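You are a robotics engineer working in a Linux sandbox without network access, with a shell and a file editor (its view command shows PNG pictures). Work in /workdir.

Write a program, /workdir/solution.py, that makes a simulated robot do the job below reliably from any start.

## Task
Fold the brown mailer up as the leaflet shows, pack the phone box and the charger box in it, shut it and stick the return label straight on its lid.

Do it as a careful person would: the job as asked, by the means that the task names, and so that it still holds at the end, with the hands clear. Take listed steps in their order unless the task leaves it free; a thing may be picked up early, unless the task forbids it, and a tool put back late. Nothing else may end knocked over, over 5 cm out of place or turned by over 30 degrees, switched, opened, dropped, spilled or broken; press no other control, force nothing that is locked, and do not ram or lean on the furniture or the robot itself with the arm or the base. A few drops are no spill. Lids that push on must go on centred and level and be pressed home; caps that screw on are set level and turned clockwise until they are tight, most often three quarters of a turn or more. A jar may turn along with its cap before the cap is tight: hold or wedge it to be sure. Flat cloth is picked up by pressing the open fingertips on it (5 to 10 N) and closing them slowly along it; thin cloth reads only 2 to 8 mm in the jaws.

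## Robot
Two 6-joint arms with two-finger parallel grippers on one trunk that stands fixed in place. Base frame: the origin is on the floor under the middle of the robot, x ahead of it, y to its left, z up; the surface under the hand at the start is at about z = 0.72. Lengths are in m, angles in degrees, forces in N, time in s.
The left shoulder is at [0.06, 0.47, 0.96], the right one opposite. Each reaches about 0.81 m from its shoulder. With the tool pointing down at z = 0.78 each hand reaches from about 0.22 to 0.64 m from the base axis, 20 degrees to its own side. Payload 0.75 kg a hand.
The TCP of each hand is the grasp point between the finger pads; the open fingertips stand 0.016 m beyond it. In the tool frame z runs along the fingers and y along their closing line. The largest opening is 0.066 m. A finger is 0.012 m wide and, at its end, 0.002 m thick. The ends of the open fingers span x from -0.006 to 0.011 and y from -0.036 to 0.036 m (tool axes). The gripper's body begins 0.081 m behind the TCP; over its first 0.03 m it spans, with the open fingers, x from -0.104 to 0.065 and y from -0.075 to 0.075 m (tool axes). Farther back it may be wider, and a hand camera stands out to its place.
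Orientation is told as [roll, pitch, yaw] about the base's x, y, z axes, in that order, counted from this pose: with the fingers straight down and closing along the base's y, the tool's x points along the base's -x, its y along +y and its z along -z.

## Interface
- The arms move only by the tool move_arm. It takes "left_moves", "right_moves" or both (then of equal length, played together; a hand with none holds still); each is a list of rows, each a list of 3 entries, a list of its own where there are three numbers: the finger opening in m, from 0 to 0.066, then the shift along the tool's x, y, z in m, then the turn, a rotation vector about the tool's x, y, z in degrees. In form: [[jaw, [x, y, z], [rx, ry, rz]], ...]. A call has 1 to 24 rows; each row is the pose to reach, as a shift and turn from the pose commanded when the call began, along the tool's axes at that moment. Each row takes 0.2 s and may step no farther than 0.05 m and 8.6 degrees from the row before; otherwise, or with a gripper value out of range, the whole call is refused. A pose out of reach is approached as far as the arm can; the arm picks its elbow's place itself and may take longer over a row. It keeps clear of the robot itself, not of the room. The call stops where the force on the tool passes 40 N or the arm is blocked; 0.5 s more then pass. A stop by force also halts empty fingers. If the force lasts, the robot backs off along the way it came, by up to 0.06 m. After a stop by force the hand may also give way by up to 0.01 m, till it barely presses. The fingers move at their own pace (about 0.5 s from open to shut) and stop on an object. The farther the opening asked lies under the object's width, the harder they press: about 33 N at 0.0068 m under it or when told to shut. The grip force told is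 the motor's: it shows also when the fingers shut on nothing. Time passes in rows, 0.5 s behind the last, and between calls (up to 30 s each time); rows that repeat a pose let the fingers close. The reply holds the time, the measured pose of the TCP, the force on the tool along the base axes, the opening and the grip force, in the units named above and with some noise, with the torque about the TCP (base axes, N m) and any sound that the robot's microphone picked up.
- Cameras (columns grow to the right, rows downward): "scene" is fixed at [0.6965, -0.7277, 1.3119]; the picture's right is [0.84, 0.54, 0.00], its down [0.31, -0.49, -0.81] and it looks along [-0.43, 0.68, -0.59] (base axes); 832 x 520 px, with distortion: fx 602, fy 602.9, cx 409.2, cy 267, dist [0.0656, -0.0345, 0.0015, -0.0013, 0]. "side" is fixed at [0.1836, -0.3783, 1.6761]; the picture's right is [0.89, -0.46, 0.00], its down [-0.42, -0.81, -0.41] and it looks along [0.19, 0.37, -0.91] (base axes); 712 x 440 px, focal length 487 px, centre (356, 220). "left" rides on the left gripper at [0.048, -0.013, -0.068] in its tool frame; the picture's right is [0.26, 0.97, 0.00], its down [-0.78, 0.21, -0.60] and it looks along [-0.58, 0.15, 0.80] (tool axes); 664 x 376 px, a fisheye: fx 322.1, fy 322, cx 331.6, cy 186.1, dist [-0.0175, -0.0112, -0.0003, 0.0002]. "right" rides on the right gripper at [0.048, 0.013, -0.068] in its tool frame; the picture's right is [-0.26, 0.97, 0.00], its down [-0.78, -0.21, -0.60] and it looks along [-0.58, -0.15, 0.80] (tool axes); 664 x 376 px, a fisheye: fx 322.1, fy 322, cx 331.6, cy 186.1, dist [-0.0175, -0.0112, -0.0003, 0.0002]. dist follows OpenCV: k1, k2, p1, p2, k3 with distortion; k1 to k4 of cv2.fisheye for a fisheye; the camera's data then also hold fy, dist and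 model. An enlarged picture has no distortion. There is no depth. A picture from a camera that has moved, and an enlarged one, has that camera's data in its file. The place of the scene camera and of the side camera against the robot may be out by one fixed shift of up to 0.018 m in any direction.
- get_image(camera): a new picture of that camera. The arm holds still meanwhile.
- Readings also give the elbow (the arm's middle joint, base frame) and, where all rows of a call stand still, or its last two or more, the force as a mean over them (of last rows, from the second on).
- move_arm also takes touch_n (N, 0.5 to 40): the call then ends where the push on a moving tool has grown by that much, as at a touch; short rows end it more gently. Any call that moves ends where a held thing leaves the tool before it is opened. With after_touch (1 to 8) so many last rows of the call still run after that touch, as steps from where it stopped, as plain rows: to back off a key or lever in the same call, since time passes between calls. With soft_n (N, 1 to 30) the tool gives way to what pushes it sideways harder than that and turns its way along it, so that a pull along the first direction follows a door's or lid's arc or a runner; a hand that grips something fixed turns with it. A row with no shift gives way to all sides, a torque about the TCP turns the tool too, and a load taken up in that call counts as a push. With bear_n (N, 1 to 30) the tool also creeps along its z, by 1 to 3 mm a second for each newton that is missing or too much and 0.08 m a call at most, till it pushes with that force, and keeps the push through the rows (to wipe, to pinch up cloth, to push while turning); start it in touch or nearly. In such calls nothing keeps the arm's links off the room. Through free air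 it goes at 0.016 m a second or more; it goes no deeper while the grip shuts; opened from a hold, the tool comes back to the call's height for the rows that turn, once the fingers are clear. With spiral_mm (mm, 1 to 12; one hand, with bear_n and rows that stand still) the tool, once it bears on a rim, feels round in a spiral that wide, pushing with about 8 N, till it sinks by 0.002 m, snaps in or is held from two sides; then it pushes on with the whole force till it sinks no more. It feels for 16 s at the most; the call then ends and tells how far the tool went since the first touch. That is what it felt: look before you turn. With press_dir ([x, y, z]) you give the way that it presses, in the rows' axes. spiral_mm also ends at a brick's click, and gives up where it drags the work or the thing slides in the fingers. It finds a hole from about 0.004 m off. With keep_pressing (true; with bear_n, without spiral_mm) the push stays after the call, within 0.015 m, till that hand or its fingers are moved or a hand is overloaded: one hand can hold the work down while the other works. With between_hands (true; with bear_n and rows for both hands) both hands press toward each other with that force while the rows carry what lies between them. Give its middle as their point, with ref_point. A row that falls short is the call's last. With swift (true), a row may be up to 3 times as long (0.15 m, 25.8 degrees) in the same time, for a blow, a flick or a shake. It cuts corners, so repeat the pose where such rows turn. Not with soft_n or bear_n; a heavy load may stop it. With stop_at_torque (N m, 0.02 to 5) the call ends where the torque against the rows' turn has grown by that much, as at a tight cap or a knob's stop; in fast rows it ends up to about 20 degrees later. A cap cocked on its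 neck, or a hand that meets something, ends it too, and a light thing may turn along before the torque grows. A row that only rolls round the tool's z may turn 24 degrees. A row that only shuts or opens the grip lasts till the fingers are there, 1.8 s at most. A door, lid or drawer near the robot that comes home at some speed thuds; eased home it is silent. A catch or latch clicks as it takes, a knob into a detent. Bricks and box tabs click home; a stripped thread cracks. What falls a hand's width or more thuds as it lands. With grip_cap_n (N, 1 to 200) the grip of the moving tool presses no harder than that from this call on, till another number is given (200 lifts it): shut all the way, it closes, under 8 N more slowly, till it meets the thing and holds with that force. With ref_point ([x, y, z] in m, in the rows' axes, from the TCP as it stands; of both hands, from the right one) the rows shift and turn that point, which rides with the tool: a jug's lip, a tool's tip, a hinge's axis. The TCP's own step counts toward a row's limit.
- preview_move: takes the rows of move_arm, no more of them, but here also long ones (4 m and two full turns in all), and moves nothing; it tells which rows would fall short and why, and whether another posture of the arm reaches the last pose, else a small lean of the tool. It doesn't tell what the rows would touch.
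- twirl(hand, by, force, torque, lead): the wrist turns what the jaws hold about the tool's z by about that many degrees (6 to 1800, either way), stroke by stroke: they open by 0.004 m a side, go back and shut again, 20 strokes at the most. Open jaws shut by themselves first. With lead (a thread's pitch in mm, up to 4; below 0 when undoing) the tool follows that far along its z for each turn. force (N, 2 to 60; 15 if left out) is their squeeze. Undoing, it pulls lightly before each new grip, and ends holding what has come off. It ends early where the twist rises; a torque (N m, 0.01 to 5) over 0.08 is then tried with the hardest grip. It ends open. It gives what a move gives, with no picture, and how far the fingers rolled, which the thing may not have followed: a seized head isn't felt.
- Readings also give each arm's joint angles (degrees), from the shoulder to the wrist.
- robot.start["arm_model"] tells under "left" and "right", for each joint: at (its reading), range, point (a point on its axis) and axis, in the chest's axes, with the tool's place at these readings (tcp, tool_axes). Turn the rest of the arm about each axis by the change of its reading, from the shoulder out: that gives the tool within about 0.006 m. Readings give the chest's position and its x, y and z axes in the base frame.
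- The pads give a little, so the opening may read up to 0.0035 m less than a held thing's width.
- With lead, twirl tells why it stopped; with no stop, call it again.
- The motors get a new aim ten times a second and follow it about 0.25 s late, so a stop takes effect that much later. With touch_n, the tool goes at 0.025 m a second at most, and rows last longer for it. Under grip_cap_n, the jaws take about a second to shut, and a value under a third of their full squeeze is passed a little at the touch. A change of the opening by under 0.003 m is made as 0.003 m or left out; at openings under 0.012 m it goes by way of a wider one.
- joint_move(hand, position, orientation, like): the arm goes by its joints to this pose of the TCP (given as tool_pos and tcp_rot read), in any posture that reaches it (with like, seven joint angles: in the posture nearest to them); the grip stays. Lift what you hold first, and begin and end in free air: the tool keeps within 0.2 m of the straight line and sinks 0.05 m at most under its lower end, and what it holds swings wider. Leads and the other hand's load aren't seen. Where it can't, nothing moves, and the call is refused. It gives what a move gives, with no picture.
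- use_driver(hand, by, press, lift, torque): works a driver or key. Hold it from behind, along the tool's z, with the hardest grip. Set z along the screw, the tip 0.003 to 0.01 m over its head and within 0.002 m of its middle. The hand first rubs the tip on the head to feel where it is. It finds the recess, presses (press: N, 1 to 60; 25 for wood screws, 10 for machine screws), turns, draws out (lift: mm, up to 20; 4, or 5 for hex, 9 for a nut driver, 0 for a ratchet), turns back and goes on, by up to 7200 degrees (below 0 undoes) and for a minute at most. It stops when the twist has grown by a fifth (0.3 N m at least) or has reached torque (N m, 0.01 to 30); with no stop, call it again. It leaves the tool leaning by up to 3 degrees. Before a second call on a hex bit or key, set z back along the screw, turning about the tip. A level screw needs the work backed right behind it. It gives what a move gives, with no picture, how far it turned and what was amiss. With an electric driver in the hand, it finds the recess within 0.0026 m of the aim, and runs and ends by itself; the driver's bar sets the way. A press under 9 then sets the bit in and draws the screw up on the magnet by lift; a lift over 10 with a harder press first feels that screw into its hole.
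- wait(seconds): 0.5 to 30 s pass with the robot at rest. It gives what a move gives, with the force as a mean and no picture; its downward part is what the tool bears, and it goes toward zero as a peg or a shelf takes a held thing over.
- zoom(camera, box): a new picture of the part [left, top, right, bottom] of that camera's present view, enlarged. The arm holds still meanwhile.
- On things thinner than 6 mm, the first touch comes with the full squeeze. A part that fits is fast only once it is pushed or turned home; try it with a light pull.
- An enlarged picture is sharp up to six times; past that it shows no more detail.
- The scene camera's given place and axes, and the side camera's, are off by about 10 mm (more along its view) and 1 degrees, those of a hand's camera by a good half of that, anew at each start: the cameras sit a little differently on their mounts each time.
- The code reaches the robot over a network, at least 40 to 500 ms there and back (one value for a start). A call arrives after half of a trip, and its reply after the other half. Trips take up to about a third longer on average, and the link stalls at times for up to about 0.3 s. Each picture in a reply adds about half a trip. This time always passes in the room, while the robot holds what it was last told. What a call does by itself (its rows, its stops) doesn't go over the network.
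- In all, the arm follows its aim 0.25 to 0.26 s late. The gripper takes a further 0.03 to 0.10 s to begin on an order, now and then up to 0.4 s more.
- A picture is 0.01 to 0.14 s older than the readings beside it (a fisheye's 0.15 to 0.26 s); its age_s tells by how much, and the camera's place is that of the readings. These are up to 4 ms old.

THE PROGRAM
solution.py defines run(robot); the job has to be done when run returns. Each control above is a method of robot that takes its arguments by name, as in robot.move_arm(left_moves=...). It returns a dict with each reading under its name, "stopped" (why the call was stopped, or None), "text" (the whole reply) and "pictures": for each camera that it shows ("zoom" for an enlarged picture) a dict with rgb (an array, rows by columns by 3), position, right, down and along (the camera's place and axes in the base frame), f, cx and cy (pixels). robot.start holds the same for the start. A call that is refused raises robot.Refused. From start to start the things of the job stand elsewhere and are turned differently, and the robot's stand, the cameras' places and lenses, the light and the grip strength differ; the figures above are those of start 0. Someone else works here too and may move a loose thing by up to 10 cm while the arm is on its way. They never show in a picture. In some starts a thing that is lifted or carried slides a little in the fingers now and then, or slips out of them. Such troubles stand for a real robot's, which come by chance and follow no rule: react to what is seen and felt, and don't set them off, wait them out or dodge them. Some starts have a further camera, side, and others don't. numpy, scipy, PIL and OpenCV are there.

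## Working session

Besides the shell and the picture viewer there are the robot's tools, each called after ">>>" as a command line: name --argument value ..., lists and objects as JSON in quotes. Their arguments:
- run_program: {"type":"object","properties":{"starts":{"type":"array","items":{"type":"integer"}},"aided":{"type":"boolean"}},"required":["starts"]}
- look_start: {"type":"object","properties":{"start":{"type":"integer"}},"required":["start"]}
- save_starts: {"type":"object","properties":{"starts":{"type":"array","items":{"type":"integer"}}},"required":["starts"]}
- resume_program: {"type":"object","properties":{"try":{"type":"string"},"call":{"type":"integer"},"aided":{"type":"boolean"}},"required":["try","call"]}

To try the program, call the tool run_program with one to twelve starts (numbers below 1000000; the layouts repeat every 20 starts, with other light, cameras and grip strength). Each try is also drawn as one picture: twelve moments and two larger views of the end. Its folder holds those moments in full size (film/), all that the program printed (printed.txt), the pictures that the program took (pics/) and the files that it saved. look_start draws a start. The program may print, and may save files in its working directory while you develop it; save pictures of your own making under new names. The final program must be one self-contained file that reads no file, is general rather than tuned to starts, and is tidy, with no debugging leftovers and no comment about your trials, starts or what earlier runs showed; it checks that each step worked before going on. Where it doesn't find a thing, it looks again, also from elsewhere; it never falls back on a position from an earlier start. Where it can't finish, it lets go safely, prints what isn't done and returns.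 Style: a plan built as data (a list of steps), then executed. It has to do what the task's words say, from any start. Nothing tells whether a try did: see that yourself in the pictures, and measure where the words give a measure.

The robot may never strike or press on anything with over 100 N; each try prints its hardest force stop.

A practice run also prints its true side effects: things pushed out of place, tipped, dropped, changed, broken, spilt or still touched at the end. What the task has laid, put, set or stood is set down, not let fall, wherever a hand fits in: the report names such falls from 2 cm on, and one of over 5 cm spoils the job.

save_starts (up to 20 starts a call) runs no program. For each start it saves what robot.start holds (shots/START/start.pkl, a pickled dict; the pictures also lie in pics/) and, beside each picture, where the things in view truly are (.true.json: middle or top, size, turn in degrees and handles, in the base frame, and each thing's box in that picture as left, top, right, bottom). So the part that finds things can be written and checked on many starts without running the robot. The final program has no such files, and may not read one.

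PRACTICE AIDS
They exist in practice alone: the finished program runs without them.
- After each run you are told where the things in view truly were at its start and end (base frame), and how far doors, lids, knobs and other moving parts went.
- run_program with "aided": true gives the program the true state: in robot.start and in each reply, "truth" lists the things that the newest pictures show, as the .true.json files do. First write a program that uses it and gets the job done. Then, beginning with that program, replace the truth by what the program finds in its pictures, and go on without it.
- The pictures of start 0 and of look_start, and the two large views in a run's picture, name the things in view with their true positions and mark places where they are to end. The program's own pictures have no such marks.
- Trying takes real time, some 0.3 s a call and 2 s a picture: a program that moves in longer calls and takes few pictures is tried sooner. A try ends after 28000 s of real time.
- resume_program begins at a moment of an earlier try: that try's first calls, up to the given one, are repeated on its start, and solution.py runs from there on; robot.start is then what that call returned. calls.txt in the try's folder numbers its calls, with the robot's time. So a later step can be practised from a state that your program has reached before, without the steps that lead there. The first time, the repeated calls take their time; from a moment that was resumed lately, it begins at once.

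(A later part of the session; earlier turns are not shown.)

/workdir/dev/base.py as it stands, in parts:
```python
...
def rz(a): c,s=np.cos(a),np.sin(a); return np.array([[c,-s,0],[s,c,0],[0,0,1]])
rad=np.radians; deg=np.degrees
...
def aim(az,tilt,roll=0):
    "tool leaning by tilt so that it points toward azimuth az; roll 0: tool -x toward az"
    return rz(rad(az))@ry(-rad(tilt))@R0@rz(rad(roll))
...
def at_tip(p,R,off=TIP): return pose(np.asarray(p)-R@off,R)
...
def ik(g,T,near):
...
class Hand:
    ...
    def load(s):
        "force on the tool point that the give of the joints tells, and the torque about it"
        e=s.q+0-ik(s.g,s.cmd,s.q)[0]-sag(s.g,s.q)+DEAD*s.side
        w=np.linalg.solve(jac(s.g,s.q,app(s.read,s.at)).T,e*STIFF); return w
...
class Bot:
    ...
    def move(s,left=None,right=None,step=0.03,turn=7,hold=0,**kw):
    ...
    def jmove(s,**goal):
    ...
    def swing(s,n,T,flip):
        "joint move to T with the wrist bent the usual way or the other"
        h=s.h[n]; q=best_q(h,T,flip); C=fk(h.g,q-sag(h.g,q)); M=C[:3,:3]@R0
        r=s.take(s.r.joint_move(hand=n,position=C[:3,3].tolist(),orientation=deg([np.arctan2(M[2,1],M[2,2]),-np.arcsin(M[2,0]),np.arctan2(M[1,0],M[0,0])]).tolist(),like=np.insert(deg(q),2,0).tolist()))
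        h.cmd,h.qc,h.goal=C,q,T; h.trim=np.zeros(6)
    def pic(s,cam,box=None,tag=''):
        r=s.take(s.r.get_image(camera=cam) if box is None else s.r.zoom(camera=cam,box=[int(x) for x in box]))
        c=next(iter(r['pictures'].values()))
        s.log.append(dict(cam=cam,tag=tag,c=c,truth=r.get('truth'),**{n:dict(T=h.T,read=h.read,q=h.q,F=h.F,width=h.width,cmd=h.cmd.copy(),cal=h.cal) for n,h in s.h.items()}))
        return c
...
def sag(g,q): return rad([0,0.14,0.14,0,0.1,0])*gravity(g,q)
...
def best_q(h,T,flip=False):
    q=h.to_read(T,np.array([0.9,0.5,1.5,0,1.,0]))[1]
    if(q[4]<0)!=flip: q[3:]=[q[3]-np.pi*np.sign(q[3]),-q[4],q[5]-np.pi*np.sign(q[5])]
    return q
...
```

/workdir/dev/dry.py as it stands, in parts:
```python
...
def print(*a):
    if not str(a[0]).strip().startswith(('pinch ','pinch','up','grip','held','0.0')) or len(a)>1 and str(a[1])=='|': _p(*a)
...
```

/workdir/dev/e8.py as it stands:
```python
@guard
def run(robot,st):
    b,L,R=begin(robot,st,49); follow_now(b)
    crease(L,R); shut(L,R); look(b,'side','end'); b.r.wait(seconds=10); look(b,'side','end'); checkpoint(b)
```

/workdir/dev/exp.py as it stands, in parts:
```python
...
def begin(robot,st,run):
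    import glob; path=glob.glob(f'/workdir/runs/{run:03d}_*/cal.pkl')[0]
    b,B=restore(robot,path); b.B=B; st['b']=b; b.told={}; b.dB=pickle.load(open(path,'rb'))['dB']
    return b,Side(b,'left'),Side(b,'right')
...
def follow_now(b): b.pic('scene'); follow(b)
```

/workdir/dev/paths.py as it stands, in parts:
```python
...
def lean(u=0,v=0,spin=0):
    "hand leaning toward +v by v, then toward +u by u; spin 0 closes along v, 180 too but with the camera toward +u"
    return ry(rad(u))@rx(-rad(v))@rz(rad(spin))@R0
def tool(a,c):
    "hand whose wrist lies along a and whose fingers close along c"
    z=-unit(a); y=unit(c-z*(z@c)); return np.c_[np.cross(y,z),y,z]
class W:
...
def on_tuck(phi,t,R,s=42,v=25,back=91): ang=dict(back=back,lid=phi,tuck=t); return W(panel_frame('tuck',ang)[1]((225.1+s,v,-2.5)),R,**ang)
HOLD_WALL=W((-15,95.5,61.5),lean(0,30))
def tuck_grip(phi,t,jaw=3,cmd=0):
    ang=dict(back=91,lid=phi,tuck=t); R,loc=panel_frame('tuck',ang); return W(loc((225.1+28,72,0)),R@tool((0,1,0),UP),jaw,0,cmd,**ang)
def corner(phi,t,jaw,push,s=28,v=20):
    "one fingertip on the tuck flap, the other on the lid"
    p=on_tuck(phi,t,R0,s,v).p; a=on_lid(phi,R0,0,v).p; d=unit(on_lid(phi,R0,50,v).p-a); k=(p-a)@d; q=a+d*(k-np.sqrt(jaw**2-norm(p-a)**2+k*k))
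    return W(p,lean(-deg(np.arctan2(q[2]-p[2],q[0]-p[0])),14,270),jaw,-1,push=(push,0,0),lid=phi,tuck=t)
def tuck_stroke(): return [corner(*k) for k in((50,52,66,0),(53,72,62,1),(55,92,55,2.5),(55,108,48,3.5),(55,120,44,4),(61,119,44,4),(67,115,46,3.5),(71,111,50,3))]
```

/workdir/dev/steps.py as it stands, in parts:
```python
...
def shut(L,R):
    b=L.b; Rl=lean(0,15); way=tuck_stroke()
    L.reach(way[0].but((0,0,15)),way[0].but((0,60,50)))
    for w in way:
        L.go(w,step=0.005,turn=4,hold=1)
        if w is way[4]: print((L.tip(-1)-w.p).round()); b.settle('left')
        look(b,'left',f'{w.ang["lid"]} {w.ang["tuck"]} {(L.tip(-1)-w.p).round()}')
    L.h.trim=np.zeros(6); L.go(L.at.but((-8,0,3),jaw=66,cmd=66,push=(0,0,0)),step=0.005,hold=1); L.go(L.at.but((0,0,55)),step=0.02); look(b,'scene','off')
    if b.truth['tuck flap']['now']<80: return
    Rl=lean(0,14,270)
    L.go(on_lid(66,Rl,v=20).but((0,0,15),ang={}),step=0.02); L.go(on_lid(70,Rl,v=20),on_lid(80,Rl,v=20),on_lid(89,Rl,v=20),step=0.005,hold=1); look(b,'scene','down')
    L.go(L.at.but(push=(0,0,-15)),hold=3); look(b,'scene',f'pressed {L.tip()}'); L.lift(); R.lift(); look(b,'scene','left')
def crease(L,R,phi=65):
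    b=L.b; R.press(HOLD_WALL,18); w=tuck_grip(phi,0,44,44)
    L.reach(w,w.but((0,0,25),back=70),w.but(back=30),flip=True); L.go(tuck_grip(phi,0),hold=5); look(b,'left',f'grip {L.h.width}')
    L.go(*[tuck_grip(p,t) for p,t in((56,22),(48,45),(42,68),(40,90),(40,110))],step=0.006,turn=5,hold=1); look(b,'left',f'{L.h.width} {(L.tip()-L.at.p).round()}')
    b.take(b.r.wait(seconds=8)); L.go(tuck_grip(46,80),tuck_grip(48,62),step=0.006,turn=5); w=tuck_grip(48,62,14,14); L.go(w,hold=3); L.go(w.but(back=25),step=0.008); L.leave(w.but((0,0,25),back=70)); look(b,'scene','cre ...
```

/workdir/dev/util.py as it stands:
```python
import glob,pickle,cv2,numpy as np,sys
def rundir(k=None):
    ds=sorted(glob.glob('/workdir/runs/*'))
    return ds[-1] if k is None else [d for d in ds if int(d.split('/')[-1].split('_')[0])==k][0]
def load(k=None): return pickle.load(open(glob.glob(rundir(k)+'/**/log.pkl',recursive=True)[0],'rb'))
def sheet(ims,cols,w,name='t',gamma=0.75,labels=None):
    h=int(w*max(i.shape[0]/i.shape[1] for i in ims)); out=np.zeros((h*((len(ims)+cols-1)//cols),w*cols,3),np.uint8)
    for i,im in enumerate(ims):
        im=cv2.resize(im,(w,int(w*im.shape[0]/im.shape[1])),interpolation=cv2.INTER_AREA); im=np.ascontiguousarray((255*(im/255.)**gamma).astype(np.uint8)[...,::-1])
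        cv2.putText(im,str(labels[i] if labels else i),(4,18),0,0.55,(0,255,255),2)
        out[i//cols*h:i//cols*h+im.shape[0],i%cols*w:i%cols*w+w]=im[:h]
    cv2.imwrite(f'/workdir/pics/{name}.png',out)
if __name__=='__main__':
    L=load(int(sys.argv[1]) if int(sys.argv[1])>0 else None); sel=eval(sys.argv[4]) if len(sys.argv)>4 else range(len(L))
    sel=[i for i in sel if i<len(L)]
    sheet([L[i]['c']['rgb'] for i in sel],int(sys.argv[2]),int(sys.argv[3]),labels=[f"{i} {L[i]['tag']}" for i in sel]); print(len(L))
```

>>> resume_program --try "049_start16" --call 450 --aided true

```text
start 16: the program ran to its end; ended at 1034 s after 53 calls; force stops 0; side effects: pa box right side is still touched; picture: runs/052_start16/film.png
truly, at the start (base frame, m): brown mailer middle [0.332, 0.109, 0.721], turned -75.0 degrees; phone box middle [0.606, 0.345, 0.729], turned 110.0 degrees; brown mailer inside top [0.336, 0.11, 0.723], turned -75.0 degrees; charger box middle [0.371, 0.387, 0.729], turned 49.0 degrees; return label middle [0.522, -0.174, 0.795], turned -90.0 degrees; brown mailer right outer wall middle [0.364, -0.015, 0.721], turned to -0.0 degrees (shut 90.0, open 0.0); brown mailer right wall top middle [0.373, -0.046, 0.721], turned to 0.0 degrees (shut 90.0, open 0.0); brown mailer right inner wall middle [0.381, -0.078, 0.721], turned to 0.0 degrees (shut 90.0, open 0.0); brown mailer right front ear middle [0.28, -0.028, 0.721], turned to -0.0 degrees (shut 90.0, open 0.0); brown mailer right back ear middle [0.444, 0.015, 0.721], turned to 0.0 degrees (shut 90.0, open 0.0); brown mailer front wall middle [0.249, 0.088, 0.721], turned to 0.0 degrees (shut 90.0, open 0.0); brown mailer left inner wall middle [0.283, 0.296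, 0.721], turned to 0.0 degrees (shut 90.0, open 0.0); brown mailer back wall middle [0.415, 0.131, 0.721], turned to -0.0 degrees (shut 90.0, open 0.0); brown mailer left wall top middle [0.291, 0.265, 0.721], turned to 0.0 degrees (shut 90.0, open 0.0); brown mailer left outer wall middle [0.3, 0.233, 0.721], turned to -0.0 degrees (shut 90.0, open 0.0); brown mailer left back ear middle [0.384, 0.247, 0.721], turned to 0.0 degrees (shut 90.0, open 0.0)
truly, at the end (base frame, m): brown mailer middle [0.372, 0.039, 0.721], turned -91.0 degrees; phone box middle [0.382, 0.043, 0.732], turned 90.0 degrees; charger box middle [0.368, 0.04, 0.75], turned -89.0 degrees; return label middle [0.488, -0.178, 0.751], turned -90.0 degrees; brown mailer right wall top middle [0.371, -0.056, 0.78], turned to 91.9 degrees (shut 90.0, open 0.0); brown mailer right lid wing middle [0.368, -0.049, 0.779], turned to 88.4 degrees (shut 90.0, open 0.0); brown mailer right outer wall middle [0.371, -0.06, 0.751], turned to 89.5 degrees (shut 90.0, open 0.0); brown mailer right inner wall middle [0.371, -0.053, 0.751], turned to 87.4 degrees (shut 90.0, open 0.0); brown mailer right front ear middle [0.34, -0.056, 0.75], turned to 89.5 degrees (shut 90.0, open 0.0); brown mailer tuck flap middle [0.306, 0.039, 0.801], turned to 60.3 degrees (shut 90.0, open 0.0); brown mailer lid middle [0.377, 0.039, 0.799], turned to 70.2 degrees (shut 90.0, open 0.0); brown mailer left lid wing middle [0.37, 0.126, 0.779], turned to 88.4 degrees (shut 90.0, open 0.0); brown mailer front wall middle [0.316, 0.039, 0.751], turned to 89.8 degrees (shut 90.0, open 0.0); brown mailer left wall top middle [0.373, 0.134, 0.781], turned to 81.0 degrees (shut 90.0, open 0.0); brown mailer back wall middle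 [0.429, 0.038, 0.751], turned to 89.9 degrees (shut 90.0, open 0.0); brown mailer left front ear middle [0.342, 0.134, 0.75], turned to 89.5 degrees (shut 90.0, open 0.0)
truly, parts that move: brown mailer right outer wall turns from 90 (shut) to 0 (open) degrees: -0 at the start, -0 to 89.5 on the way, 89.5 at the end; brown mailer right wall top turns from 90 (shut) to 0 (open) degrees: 0 at the start, 0 to 92 on the way, 91.9 at the end; brown mailer right inner wall turns from 90 (shut) to 0 (open) degrees: 0 at the start, 0 to 87.4 on the way, 87.4 at the end; brown mailer right front ear turns from 90 (shut) to 0 (open) degrees: -0 at the start, -0 to 89.5 on the way, 89.5 at the end; brown mailer right back ear turns from 90 (shut) to 0 (open) degrees: 0 at the start, 0 to 0 on the way, 0 at the end; brown mailer front wall turns from 90 (shut) to 0 (open) degrees: 0 at the start, 0 to 89.8 on the way, 89.8 at the end; brown mailer left inner wall turns from 90 (shut) to 0 (open) degrees: 0 at the start, 0 to 98.3 on the way, 98.2 at the end; brown mailer back wall turns from 90 (shut) to 0 (open) degrees: -0 at the start, -0 to 91.3 on the way, 89.9 at the end
grip 0.0019 topR=92 wingR=88 outerR=90 innerR=87 wingL=88 topL=81 outerL=90 lid=65 front=90 back=91 | moved [-0.1 -1. ] -0.0
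0.0019 [-6. -0. -4.] front_earL=90 innerL=98 tuck=102 lid=48 back=90 | moved [ 0.9 -1.1] -1.0
creased lid=51 tuck=60 | moved [ 1.8 -2.2] -1.0
50 52 [1. 0. 2.]  | moved [ 1.8 -2.2] -1.0
53 72 [3. 3. 0.] tuck=66 lid=57 | moved [ 1.8 -2.2] -1.0
55 92 [4. 2. 1.] tuck=89 lid=59 | moved [ 2.8 -2.3] -2.0
55 108 [6. 3. 2.] tuck=97 | moved [ 6.8 -2.6] -4.0
[6. 4. 3.]
55 120 [ 3.  2. -1.] lid=63 | moved [ 9.7 -3.9] -6.0
61 119 [ 3. -0.  4.] tuck=94 lid=65 | moved [ 9.7 -3.9] -6.0
67 115 [ 3. -1.  5.] tuck=90 lid=70 | moved [ 9.7 -3.9] -6.0
71 111 [-3. -1. -2.] tuck=72 lid=78 | moved [ 9.7 -3.9] -6.0
off tuck=60 lid=74 | moved [ 9.7 -3.9] -6.0
end  | moved [ 9.7 -3.9] -6.0
end lid=70 | moved [ 9.7 -3.9] -6.0
```

```bash
cd /workdir/dev; python3 util.py 52 3 660 "[2,4,5,6,7,8,9,11,12]"; python3 - <<'E'
exec(open('base.py').read())
M=pickle.load(open('/workdir/runs/052_start16/mlog.pkl','rb'))
for m in M:
    if m['n']=='left':
        qc=ik(1,m['cmd'],m['q'])[0]; e=m['q']-qc-sag(1,m['q'])
        print(m['t'],(m['read'][:3,3]*1e3).round(),m['F'].round(1),np.round(m['M'],2),deg(e).round(1))
E
```

```text
15
951.3 [321. 230. 871.] [-0.1 -1.2 -1.1] [-0.01 -0.05  0.1 ] [ 0.  -0.2 -0.1 -0.2  0.2  0.1]
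957.4 [281. 121. 837.] [-1.7  1.3  3.3] [ 0.12 -0.03 -0.01] [-0.2 -0.3  0.3 -0.1  0.1 -0.3]
958.6 [280. 122. 835.] [ 1.1 -2.2  1.1] [ 0.1  -0.02 -0.03] [ 0.3 -0.3 -0.5 -0.  -0.  -0.3]
959.8 [280. 122. 837.] [ 0.6 -0.6 -4.9] [-0.11 -0.05  0.06] [ 0.2  0.4 -0.3 -0.   0.2 -0.2]
962.1 [280. 123. 837.] [ 0.9 -1.6 -0.8] [-0.08 -0.02  0.  ] [ 0.2  0.3 -0.2  0.1  0.2 -0.2]
967.2 [314. 125. 838.] [-4.  -0.6  3.1] [0.16 0.21 0.01] [ 0.7 -0.5  0.8 -0.3  0.5  0.6]
979.2 [301. 125. 843.] [ 3.4 -0.2 -6.5] [ 0.02 -0.04 -0.18] [-0.6  0.8 -0.6 -0.1  0.3 -0.3]
981.3 [301. 125. 843.] [-0.1  0.1  0.4] [-0.08 -0.02  0.01] [-0.6  0.8 -0.6  0.   0.4 -0.2]
982.9 [294. 150. 844.] [ 1.4 -2.  -3.9] [ 0.08  0.09 -0.01] [ 0.1  0.4 -0.2 -0.1  0.5  0.3]
984.5 [317. 239. 855.] [-2.3  0.7  1.8] [ 0.14 -0.01  0.05] [ 0.5 -0.4  0.4  0.5  0.4 -0.5]
986.7 [316. 239. 855.] [-1.9 -0.5  2.8] [ 0.1  -0.07  0.09] [ 0.3 -0.5  0.3  0.1  0.4 -0.3]
993.3 [338.  59. 863.] [-5.6  5.4  0.5] [ 0.04 -0.05 -0.13] [-0.1 -0.5  0.4 -0.3  0.1 -0.5]
994.5 [340.  58. 866.] [ 3.2 -3.9 -1.8] [ 0.05  0.01 -0.07] [ 0.3  0.7  0.1 -0.3 -0.1 -0.1]
995.8 [339.  60. 866.] [ 4.8 -5.  -1.8] [-0.03  0.01  0.11] [ 0.3  0.7 -0.8 -0.3  0.3  0.4]
997.0 [337.  62. 862.] [-1.5  2.2  1.1] [-0.06  0.    0.03] [ 0.3 -0.6 -0.4 -0.3  0.5  0.2]
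998.6 [340.  60. 851.] [-0.2 -1.9  3. ] [ 0.11 -0.01  0.04] [ 0.2 -0.7 -1.1 -0.5  0.7  0.5]
1000.8 [338.  61. 842.] [ 2.9 -4.5  0.1] [ 0.02  0.1  -0.1 ] [-0.1  0.5 -0.4  0.1  0.3 -0.2]
1002.9 [339.  60. 837.] [ 1.2 -3.8  0. ] [ 0.07  0.21 -0.07] [ 0.5  0.7 -0.7  0.5  1.  -0.3]
1004.8 [343.  61. 837.] [-0.4 -4.4  0.7] [ 0.12  0.22 -0.05] [ 0.7  0.4 -0.4  1.1  0.8 -1. ]
1006.5 [346.  62. 837.] [-3.1 -1.6  2.8] [ 0.1   0.26 -0.01] [ 1.  -0.6 -0.3  0.9  0.6 -0.5]
1007.7 [346.  62. 833.] [-6.   6.7  2.3] [-0.03  0.04 -0.15] [ 0.6 -0.8  0.4  0.3  0.7 -0.2]
1009.0 [344.  61. 832.] [-1.2  0.5  4.2] [ 0.14  0.12 -0.03] [ 0.2 -0.8 -0.4  0.   0.9  0.1]
1010.2 [344.  61. 832.] [ 2.  -2.9  0.3] [ 0.16  0.06 -0.18] [-0.1  0.6 -0.3 -0.4  0.8 -0.2]
1012.6 [337.  57. 830.] [ 0.1 -0.6  0.6] [-0.03  0.04 -0.05] [-0.   0.1 -0.4 -0.1  0.4 -0.1]
1014.6 [331.  56. 822.] [0.  0.8 4.2] [ 0.13  0.01 -0.01] [-0.3 -0.7 -0.4  0.1  0.3 -0.2]
1017.0 [324.  54. 809.] [-0.3 -0.9  3. ] [ 0.1   0.1  -0.01] [-0.  -0.6 -0.4  0.2 -0.  -0.2]
1019.0 [325.  56. 816.] [ 1.2 -2.6 -3.2] [-0.06 -0.02  0.03] [-0.1  0.7 -0.  -0.2  0.1  0.5]
1020.4 [325.  55. 870.] [ 0.   0.3 -2.8] [-0.08 -0.03  0.01] [-0.   0.9  0.3  0.4  0.2 -0.5]
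```

View /workdir/pics/t.png

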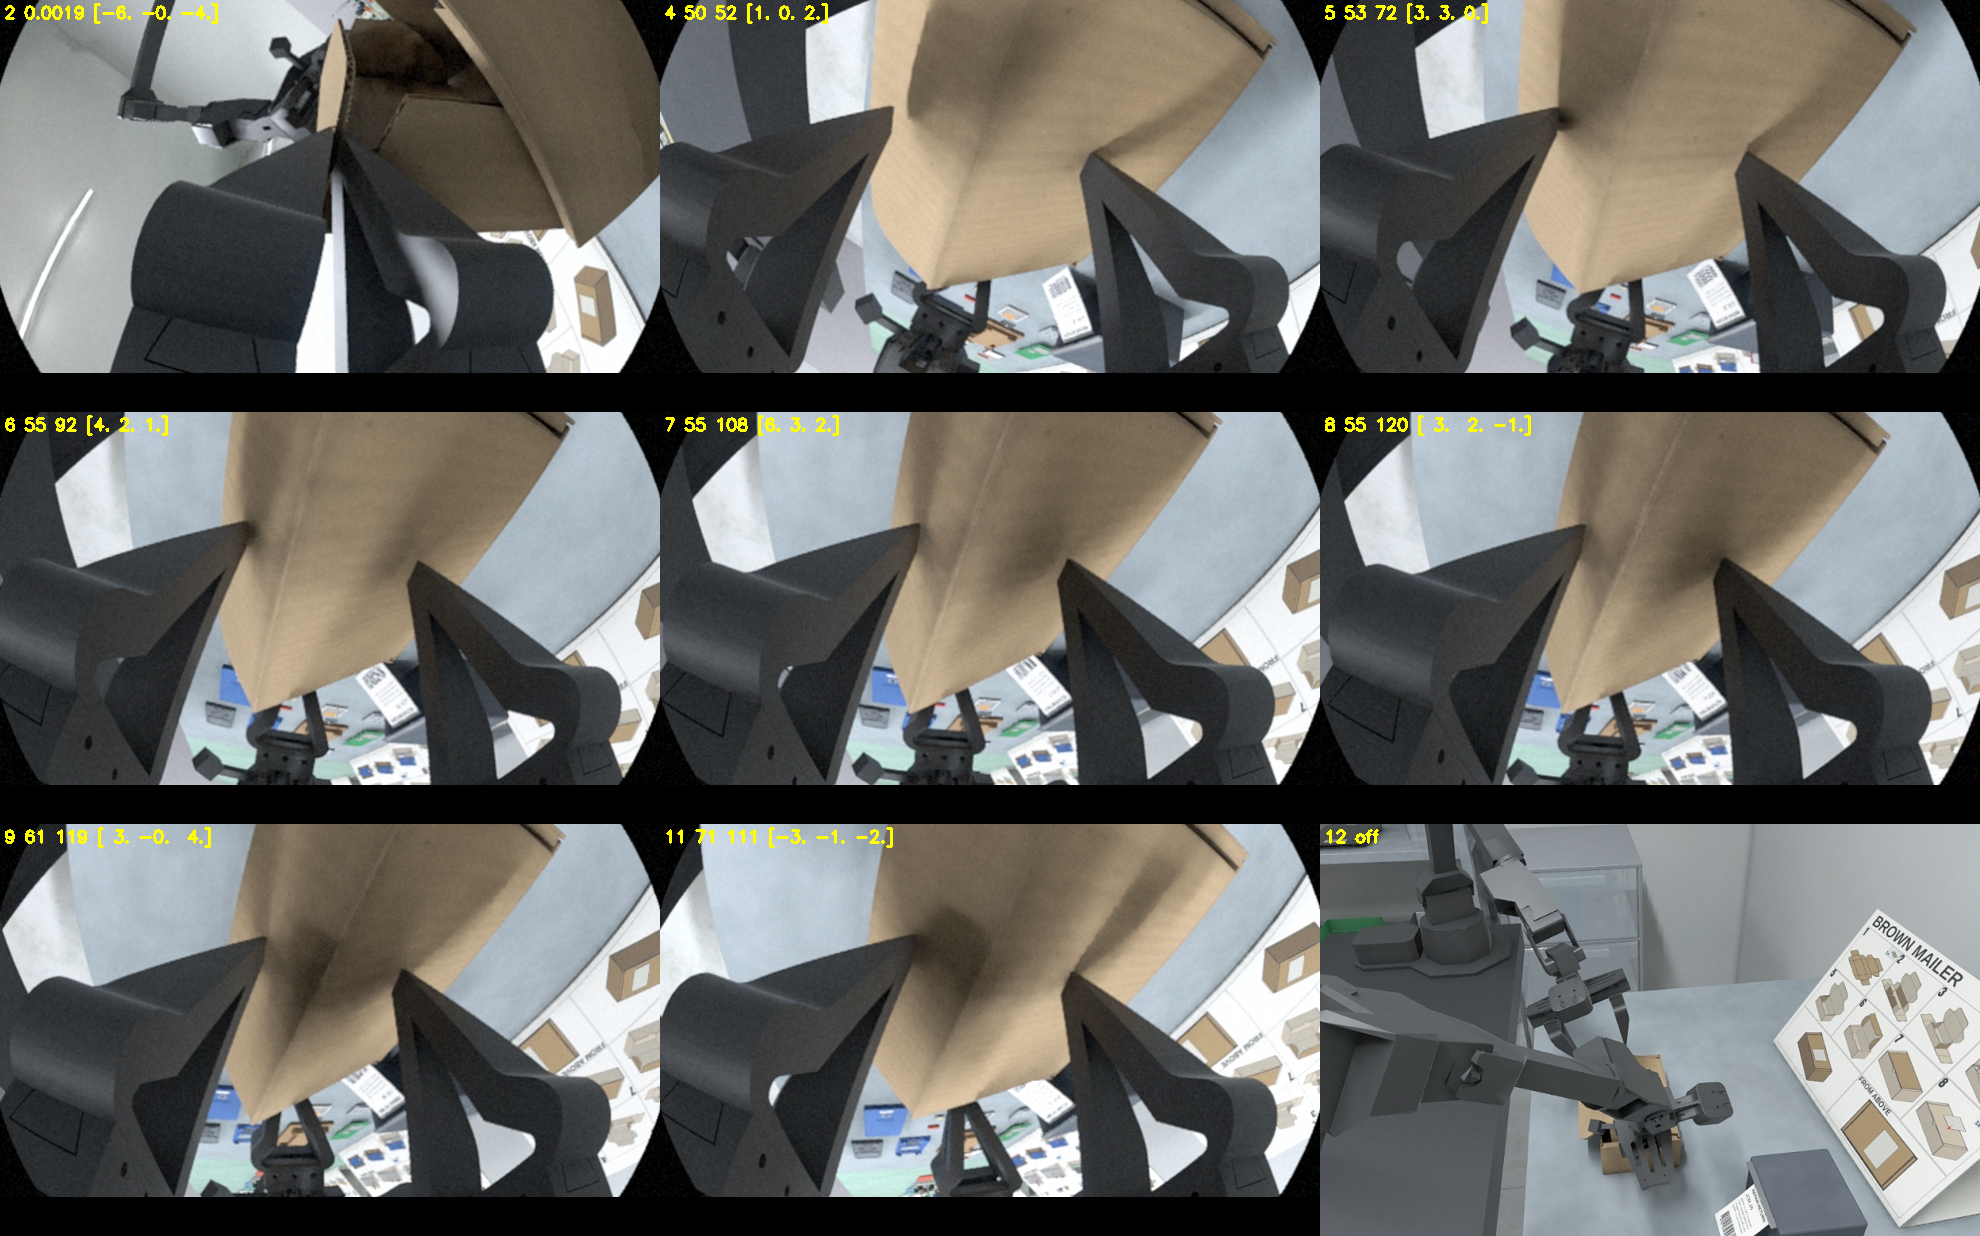

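```bash
cd /workdir/dev; python3 - <<'E'
s=open('/workdir/dev/paths.py').read()
s=s.replace("s=28,v=20):\n    \"one","s=30,v=-42):\n    \"one").replace(",14,270),jaw,-1,push=(push,0,0)",",24,270),jaw,-1,push=(push,0,0)").replace("HOLD_WALL=W((-15,95.5,61.5),lean(0,30))","HOLD_WALL=W((-15,95.5,61.5),lean(0,36))")
s=s[:s.index("def tuck_stroke")]+"def tuck_stroke(): return [corner(*k) for k in((44,56,66,0),(48,74,62,.5),(51,92,55,1),(52,108,48,1.5),(52,122,44,2),(59,121,44,2),(65,117,46,2),(70,113,50,1.5))]\n"
open('/workdir/dev/paths.py','w').write(s)
s=open('/workdir/dev/steps.py').read()
s=s.replace("((56,22),(48,45),(42,68),(40,90),(40,110))","((54,22),(44,45),(37,68),(34,90),(34,110))").replace("tuck_grip(46,80),tuck_grip(48,62)","tuck_grip(40,80),tuck_grip(44,62)").replace("tuck_grip(48,62,14,14)","tuck_grip(44,62,14,14)").replace("HOLD_WALL,18","HOLD_WALL,22").replace("Rl,v=20)","Rl,v=0)")
open('/workdir/dev/steps.py','w').write(s)
E
python3 dry.py "
b.truth={'tuck flap':{'now':90}}
b.ang.update(TRAY,lid=66,wingL=88,wingR=88); crease(L,R); shut(L,R)"; ./mk.sh base.py model.py calib.py exp.py paths.py steps.py e8.py
```

```text
[ 0. -0. -0.]
-- t 58
```

>>> resume_program --try "049_start16" --call 450 --aided true

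```text
start 16: the program ran to its end; ended at 1047 s after 59 calls; force stops 0; side effects: none; picture: runs/053_start16/film.png
truly, at the start (base frame, m): brown mailer middle [0.332, 0.109, 0.721], turned -75.0 degrees; phone box middle [0.606, 0.345, 0.729], turned 110.0 degrees; brown mailer inside top [0.336, 0.11, 0.723], turned -75.0 degrees; charger box middle [0.371, 0.387, 0.729], turned 49.0 degrees; return label middle [0.522, -0.174, 0.795], turned -90.0 degrees; brown mailer right outer wall middle [0.364, -0.015, 0.721], turned to -0.0 degrees (shut 90.0, open 0.0); brown mailer right wall top middle [0.373, -0.046, 0.721], turned to 0.0 degrees (shut 90.0, open 0.0); brown mailer right inner wall middle [0.381, -0.078, 0.721], turned to 0.0 degrees (shut 90.0, open 0.0); brown mailer right front ear middle [0.28, -0.028, 0.721], turned to -0.0 degrees (shut 90.0, open 0.0); brown mailer right back ear middle [0.444, 0.015, 0.721], turned to 0.0 degrees (shut 90.0, open 0.0); brown mailer front wall middle [0.249, 0.088, 0.721], turned to 0.0 degrees (shut 90.0, open 0.0); brown mailer left inner wall middle [0.283, 0.296, 0.721], turned to 0.0 degrees (shut 90.0, open 0.0); brown mailer back wall middle [0.415, 0.131, 0.721], turned to -0.0 degrees (shut 90.0, open 0.0); brown mailer left wall top middle [0.291, 0.265, 0.721], turned to 0.0 degrees (shut 90.0, open 0.0); brown mailer left outer wall middle [0.3, 0.233, 0.721], turned to -0.0 degrees (shut 90.0, open 0.0); brown mailer left back ear middle [0.384, 0.247, 0.721], turned to 0.0 degrees (shut 90.0, open 0.0)
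truly, at the end (base frame, m): brown mailer middle [0.366, 0.044, 0.721], turned -86.0 degrees; return label middle [0.488, -0.178, 0.751], turned -90.0 degrees; brown mailer left wall top middle [0.36, 0.139, 0.781], turned to 81.3 degrees (shut 90.0, open 0.0); brown mailer right wall top middle [0.372, -0.051, 0.78], turned to 92.1 degrees (shut 90.0, open 0.0); brown mailer left outer wall middle [0.36, 0.142, 0.751], turned to 89.6 degrees (shut 90.0, open 0.0); brown mailer left inner wall middle [0.36, 0.135, 0.753], turned to 97.9 degrees (shut 90.0, open 0.0); brown mailer right outer wall middle [0.372, -0.054, 0.751], turned to 89.5 degrees (shut 90.0, open 0.0); brown mailer right front ear middle [0.34, -0.053, 0.75], turned to 89.5 degrees (shut 90.0, open 0.0); brown mailer right lid wing middle [0.372, -0.043, 0.757], turned to 88.9 degrees (shut 90.0, open 0.0); brown mailer right inner wall middle [0.371, -0.047, 0.751], turned to 87.2 degrees (shut 90.0, open 0.0); brown mailer lid middle [0.366, 0.044, 0.778], turned to 91.2 degrees (shut 90.0, open 0.0); blue battery cover middle [0.325, -0.31, 0.724], turned -90.0 degrees; silver charging socket middle [0.405, -0.305, 0.722], turned -90.0 degrees; brown mailer front wall middle [0.309, 0.04, 0.751], turned to 89.3 degrees (shut 90.0, open 0.0); brown mailer tuck flap middle [0.312, 0.041, 0.75], turned to 88.3 degrees (shut 90.0, open 0.0); brown mailer back wall middle [0.421, 0.047, 0.751], turned to 91.1 degrees (shut 90.0, open 0.0)
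truly, parts that move: brown mailer right outer wall turns from 90 (shut) to 0 (open) degrees: -0 at the start, -0 to 89.8 on the way, 89.5 at the end; brown mailer right wall top turns from 90 (shut) to 0 (open) degrees: 0 at the start, 0 to 92.1 on the way, 92.1 at the end; brown mailer right inner wall turns from 90 (shut) to 0 (open) degrees: 0 at the start, 0 to 87.3 on the way, 87.2 at the end; brown mailer right front ear turns from 90 (shut) to 0 (open) degrees: -0 at the start, -0 to 90.4 on the way, 89.5 at the end; brown mailer right back ear turns from 90 (shut) to 0 (open) degrees: 0 at the start, 0 to 89.5 on the way, 89.5 at the end; brown mailer front wall turns from 90 (shut) to 0 (open) degrees: 0 at the start, 0 to 89.6 on the way, 89.3 at the end; brown mailer left inner wall turns from 90 (shut) to 0 (open) degrees: 0 at the start, 0 to 98.3 on the way, 97.9 at the end; brown mailer back wall turns from 90 (shut) to 0 (open) degrees: -0 at the start, -0 to 91.3 on the way, 91.1 at the end
grip 0.0019 topR=92 wingR=88 outerR=90 innerR=87 wingL=88 topL=81 tuck=-2 outerL=90 lid=66 front=90 back=91 | moved [-1.1 -0.9] -0.0
0.0019 [-7. -1. -4.] back_earR=90 front_earL=90 tuck=100 innerL=98 lid=46 | moved [ 1.8 -2.2] -1.0
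creased lid=48 tuck=59 | moved [ 2.8 -2.3] -1.0
44 56 [ 1. -0.  1.]  | moved [ 2.8 -2.3] -1.0
48 74 [ 1. -1.  2.] tuck=64 lid=53 | moved [ 2.8 -2.3] -1.0
51 92 [-0. -2.  2.] tuck=80 lid=58 | moved [ 2.7 -3.3] -1.0
52 108 [-2. -2.  1.] tuck=95 lid=60 back=89 | moved [ 2.7 -3.3] -1.0
[-5. -2.  1.]
52 122 [-2. -2.  0.] tuck=110 front_earR=90 | moved [ 2.7 -3.3] -1.0
59 121 [ 3. -2.  4.] tuck=118 lid=66 | moved [ 3.7 -3.3] -1.0
65 117 [ 6. -1.  5.] lid=70 | moved [ 3.7 -3.3] -1.0
70 113 [ 6. -1.  1.] tuck=114 lid=76 | moved [ 3.7 -3.3] -1.0
off lid=74 tuck=99 | moved [ 3.8 -2.3] -1.0
down lid=90 tuck=90 | moved [ 3.8 -2.3] -1.0
pressed [-32.3   1.5  59.8] lid=91 tuck=88 back=91 | moved [ 3.8 -2.3] -1.0
left  | moved [4.2 1.6] -1.0
end  | moved [4.2 1.6] -1.0
end  | moved [4.2 1.6] -1.0
```

```bash
cd /workdir/dev; python3 - <<'E'
s=open('/workdir/dev/paths.py').read()
s=s.replace("def corner(phi,t,jaw,push,s=30,v=-42)","def corner(phi,t,jaw,push,s,v=-42)")
s=s[:s.index("def tuck_stroke")]+"def tuck_stroke(): return [corner(*k) for k in((46,58,66,0,40),(50,76,66,.5,42),(52,92,62,1,42),(53,108,56,1.5,40),(53,122,50,2,38),(59,119,48,1.5,33),(65,114,48,1,28),(70,108,50,1,24))]\n"
s+='''def level(az,tilt,flip=1):
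    "hand pointing toward az, sloping down by tilt, one finger above the other"
    a=rz(rad(az))@[-np.cos(rad(tilt)),0,np.sin(rad(tilt))]; return tool(a,flip*UP)
'''
open('/workdir/dev/paths.py','w').write(s)
E
cat > e8.py <<'E'
@guard
def run(robot,st):
    b,L,R=begin(robot,st,32); follow_now(b); b.pic('side'); t=b.truth['return label']; print(t,b.truth.get('label feeder')); c=np.array(t['centre']); h=R.h
    b.pic('scene',[0,0,832,520]); 
    end=c+[-0.04,0,0]
    for az,tilt,fl,d in((0,30,-1,0.05),(45,20,1,0.05),(80,10,1,0.06)):
        Rr=level(az,tilt,fl); T=at_tip(end-Rr[:,2]*d+[0,0,0.01],Rr); print(deg(best_q(h,T)).round())
        b.jmove(right=(T,0.05)); b.pic('right'); b.pic('right',[170,20,490,200])
E
./mk.sh base.py model.py calib.py exp.py paths.py steps.py e8.py
python3 dry.py "
for az,tilt in((0,30),(45,20),(80,10),(0,20),(30,30),(60,30)):
  for fl in(1,-1):
    Rr=level(az,tilt,fl); print(az,tilt,fl,Rr[:,0].round(1),[deg(best_q(R.h,at_tip(p,Rr))).round() for p in([0.45,-0.17,0.8],[0.3,-0.3,0.8],[0.32,0.02,0.79])])
"
```

```text
0 30 1 [ 0.  1. -0.] [array([  56.,   35.,  117., -105.,   48., -121.]), array([  72.,   25.,  156., -108.,   60.,  -89.]), array([  81.,   51.,   81.,  -72.,   64., -144.])]
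0 30 -1 [-0. -1.  0.] [array([  56.,   35.,  116., -104.,   48.,   58.]), array([  73.,   25.,  155., -107.,   60.,   90.]), array([ 82.,  52.,  79., -71.,  65.,  35.])]
45 20 1 [-0.7  0.7  0. ] [array([ 32.,  36., 131., 165.,  57., -87.]), array([  14.,   44.,  166.,  151.,   96., -105.]), array([  71.,   43.,  114., -147.,   50., -103.])]
45 20 -1 [ 0.7 -0.7  0. ] [array([ 33.,  36., 131., 167.,  58.,  93.]), array([ 17.,  45., 166., 153.,  98.,  76.]), array([  72.,   43.,  114., -146.,   50.,   76.])]
80 10 1 [-1.   0.2  0. ] [array([ 14.,  48., 112., 110.,  72., -70.]), array([-11.,  44., 144.,  91.,  80., -98.]), array([ 51.,  49., 113., 148.,  64., -80.])]
80 10 -1 [ 1.  -0.2  0. ] [array([ 15.,  47., 113., 110.,  72., 109.]), array([-11.,  44., 145.,  91.,  80.,  81.]), array([ 52.,  49., 113., 149.,  64.,  99.])]
0 20 1 [ 0.  1. -0.] [array([  58.,   40.,  118., -113.,   60., -112.]), array([  77.,   36.,  154., -106.,   72.,  -80.]), array([  83.,   56.,   80.,  -80.,   71., -137.])]
0 20 -1 [-0. -1.  0.] [array([  58.,   40.,  117., -112.,   60.,   68.]), array([  78.,   35.,  153., -105.,   72.,   99.]), array([ 83.,  57.,  78., -80.,  71.,  42.])]
30 30 1 [-0.5  0.9  0. ] [array([  42.,   30.,  129., -164.,   40.,  -96.]), array([  43.,   29.,  168., -168.,   76.,  -86.]), array([  76.,   41.,  106., -110.,   41., -127.])]
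30 30 -1 [ 0.5 -0.9  0. ] [array([  43.,   30.,  129., -163.,   40.,   83.]), array([  46.,   28.,  168., -166.,   76.,   95.]), array([  76.,   41.,  105., -109.,   41.,   52.])]
60 30 1 [-0.9  0.5  0. ] [array([ 25.,  32., 125., 132.,  42., -70.]), array([  3.,  25., 161., 125.,  64., -96.]), array([  63.,   37.,  115., -176.,   32.,  -92.])]
60 30 -1 [ 0.9 -0.5  0. ] [array([ 25.,  32., 125., 133.,  42., 109.]), array([  4.,  25., 162., 127.,  64.,  83.]), array([  63.,   37.,  115., -174.,   32.,   87.])]
-- t 0
```

```bash
cd /workdir/dev; cat > e8.py <<'E'
@guard
def run(robot,st):
    b,L,R=begin(robot,st,32); follow_now(b); b.pic('side'); t=b.truth['return label']; print(t,b.truth.get('label feeder')); c=np.array(t['centre']); h=R.h
    end=c+[-0.04,0,0]
    b.jmove(right=(at_tip(end+[-0.06,-0.03,0.12],aim(30,30,0)),0.06)); b.pic('right')
    b.swing('right',at_tip(end+[-0.07,0,0.06],level(0,35)),True)
    for az,tilt,d,dz in((0,30,0.04,0.01),(45,15,0.05,0),(70,5,0.06,-0.005)):
        Rr=level(az,tilt); T=at_tip(end-Rr[:,2]*d+[0,0,dz],Rr)
        b.move(right=(T,0.05),hold=2); b.pic('right'); b.pic('right',[170,20,490,200])
E
./mk.sh base.py model.py calib.py exp.py paths.py steps.py e8.py
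```

```text
(no output)
```

>>> resume_program --try "032_start16" --call 54 --aided true

```text
start 16: the program ran to its end; ended at 125 s after 14 calls; force stops 0; side effects: none; picture: runs/054_start16/film.png
truly, at the start (base frame, m): brown mailer middle [0.332, 0.109, 0.721], turned -75.0 degrees; phone box middle [0.606, 0.345, 0.729], turned 110.0 degrees; brown mailer inside top [0.336, 0.11, 0.723], turned -75.0 degrees; charger box middle [0.371, 0.387, 0.729], turned 49.0 degrees; return label middle [0.522, -0.174, 0.795], turned -90.0 degrees; brown mailer right outer wall middle [0.364, -0.015, 0.721], turned to -0.0 degrees (shut 90.0, open 0.0); brown mailer right wall top middle [0.373, -0.046, 0.721], turned to 0.0 degrees (shut 90.0, open 0.0); brown mailer right inner wall middle [0.381, -0.078, 0.721], turned to 0.0 degrees (shut 90.0, open 0.0); brown mailer right front ear middle [0.28, -0.028, 0.721], turned to -0.0 degrees (shut 90.0, open 0.0); brown mailer right back ear middle [0.444, 0.015, 0.721], turned to 0.0 degrees (shut 90.0, open 0.0); brown mailer front wall middle [0.249, 0.088, 0.721], turned to 0.0 degrees (shut 90.0, open 0.0); brown mailer left inner wall middle [0.283, 0.296, 0.721], turned to 0.0 degrees (shut 90.0, open 0.0); brown mailer back wall middle [0.415, 0.131, 0.721], turned to -0.0 degrees (shut 90.0, open 0.0); brown mailer left wall top middle [0.291, 0.265, 0.721], turned to 0.0 degrees (shut 90.0, open 0.0); brown mailer left outer wall middle [0.3, 0.233, 0.721], turned to -0.0 degrees (shut 90.0, open 0.0); brown mailer left back ear middle [0.384, 0.247, 0.721], turned to 0.0 degrees (shut 90.0, open 0.0)
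truly, at the end (base frame, m): brown mailer middle [0.348, 0.047, 0.722], turned -85.0 degrees; phone box middle [0.606, 0.345, 0.729], turned 110.0 degrees; brown mailer inside top [0.352, 0.047, 0.723], turned -85.0 degrees; charger box middle [0.371, 0.387, 0.729], turned 49.0 degrees; return label middle [0.522, -0.174, 0.795], turned -90.0 degrees; silver charging socket middle [0.405, -0.305, 0.722], turned -90.0 degrees; white display middle [0.475, -0.33, 0.722], turned -90.0 degrees; label feeder middle [0.565, -0.174, 0.757], turned -90.0 degrees; grey keypad middle [0.555, -0.33, 0.723], turned -90.0 degrees; brown mailer right inner wall middle [0.364, -0.146, 0.722], turned to 0.0 degrees (shut 90.0, open 0.0); brown mailer right wall top middle [0.361, -0.114, 0.722], turned to -0.1 degrees (shut 90.0, open 0.0); brown mailer right back ear middle [0.442, -0.066, 0.722], turned to 0.2 degrees (shut 90.0, open 0.0); brown mailer right outer wall middle [0.358, -0.081, 0.722], turned to 0.0 degrees (shut 90.0, open 0.0); brown mailer right lid wing middle [0.527, -0.048, 0.722], turned to 1.0 degrees (shut 90.0, open 0.0); green main board middle [0.585, -0.46, 0.73], turned -90.0 degrees; brown mailer right front ear middle [0.273, -0.08, 0.722], turned to 0.0 degrees (shut 90.0, open 0.0)
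truly, parts that move: brown mailer right outer wall turns from 90 (shut) to 0 (open) degrees: -0 at the start, -0 to -0 on the way, 0 at the end; brown mailer right wall top turns from 90 (shut) to 0 (open) degrees: 0 at the start, -0.1 to 0 on the way, -0.1 at the end; brown mailer right inner wall turns from 90 (shut) to 0 (open) degrees: 0 at the start, 0 to 0 on the way, 0 at the end; brown mailer right front ear turns from 90 (shut) to 0 (open) degrees: -0 at the start, -0 to -0 on the way, 0 at the end; brown mailer right back ear turns from 90 (shut) to 0 (open) degrees: 0 at the start, 0 to 0.2 on the way, 0.2 at the end; brown mailer front wall turns from 90 (shut) to 0 (open) degrees: 0 at the start, 0 to 0 on the way, 0 at the end; brown mailer left inner wall turns from 90 (shut) to 0 (open) degrees: 0 at the start, 0 to 0 on the way, 0 at the end; brown mailer back wall turns from 90 (shut) to 0 (open) degrees: -0 at the start, -0 to -0 on the way, -0 at the end
{'name': 'return label', 'centre': [0.522, -0.174, 0.795], 'size': [0.06, 0.08, 0.0], 'yaw': -90.0, 'tilt': 0, 'foot_top_z': [0.795, 0.796]} None
```

```bash
cd /workdir/dev; python3 util.py 54 2 900 "[2,3,4,5,6,7,8]"
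```

```text
9
```

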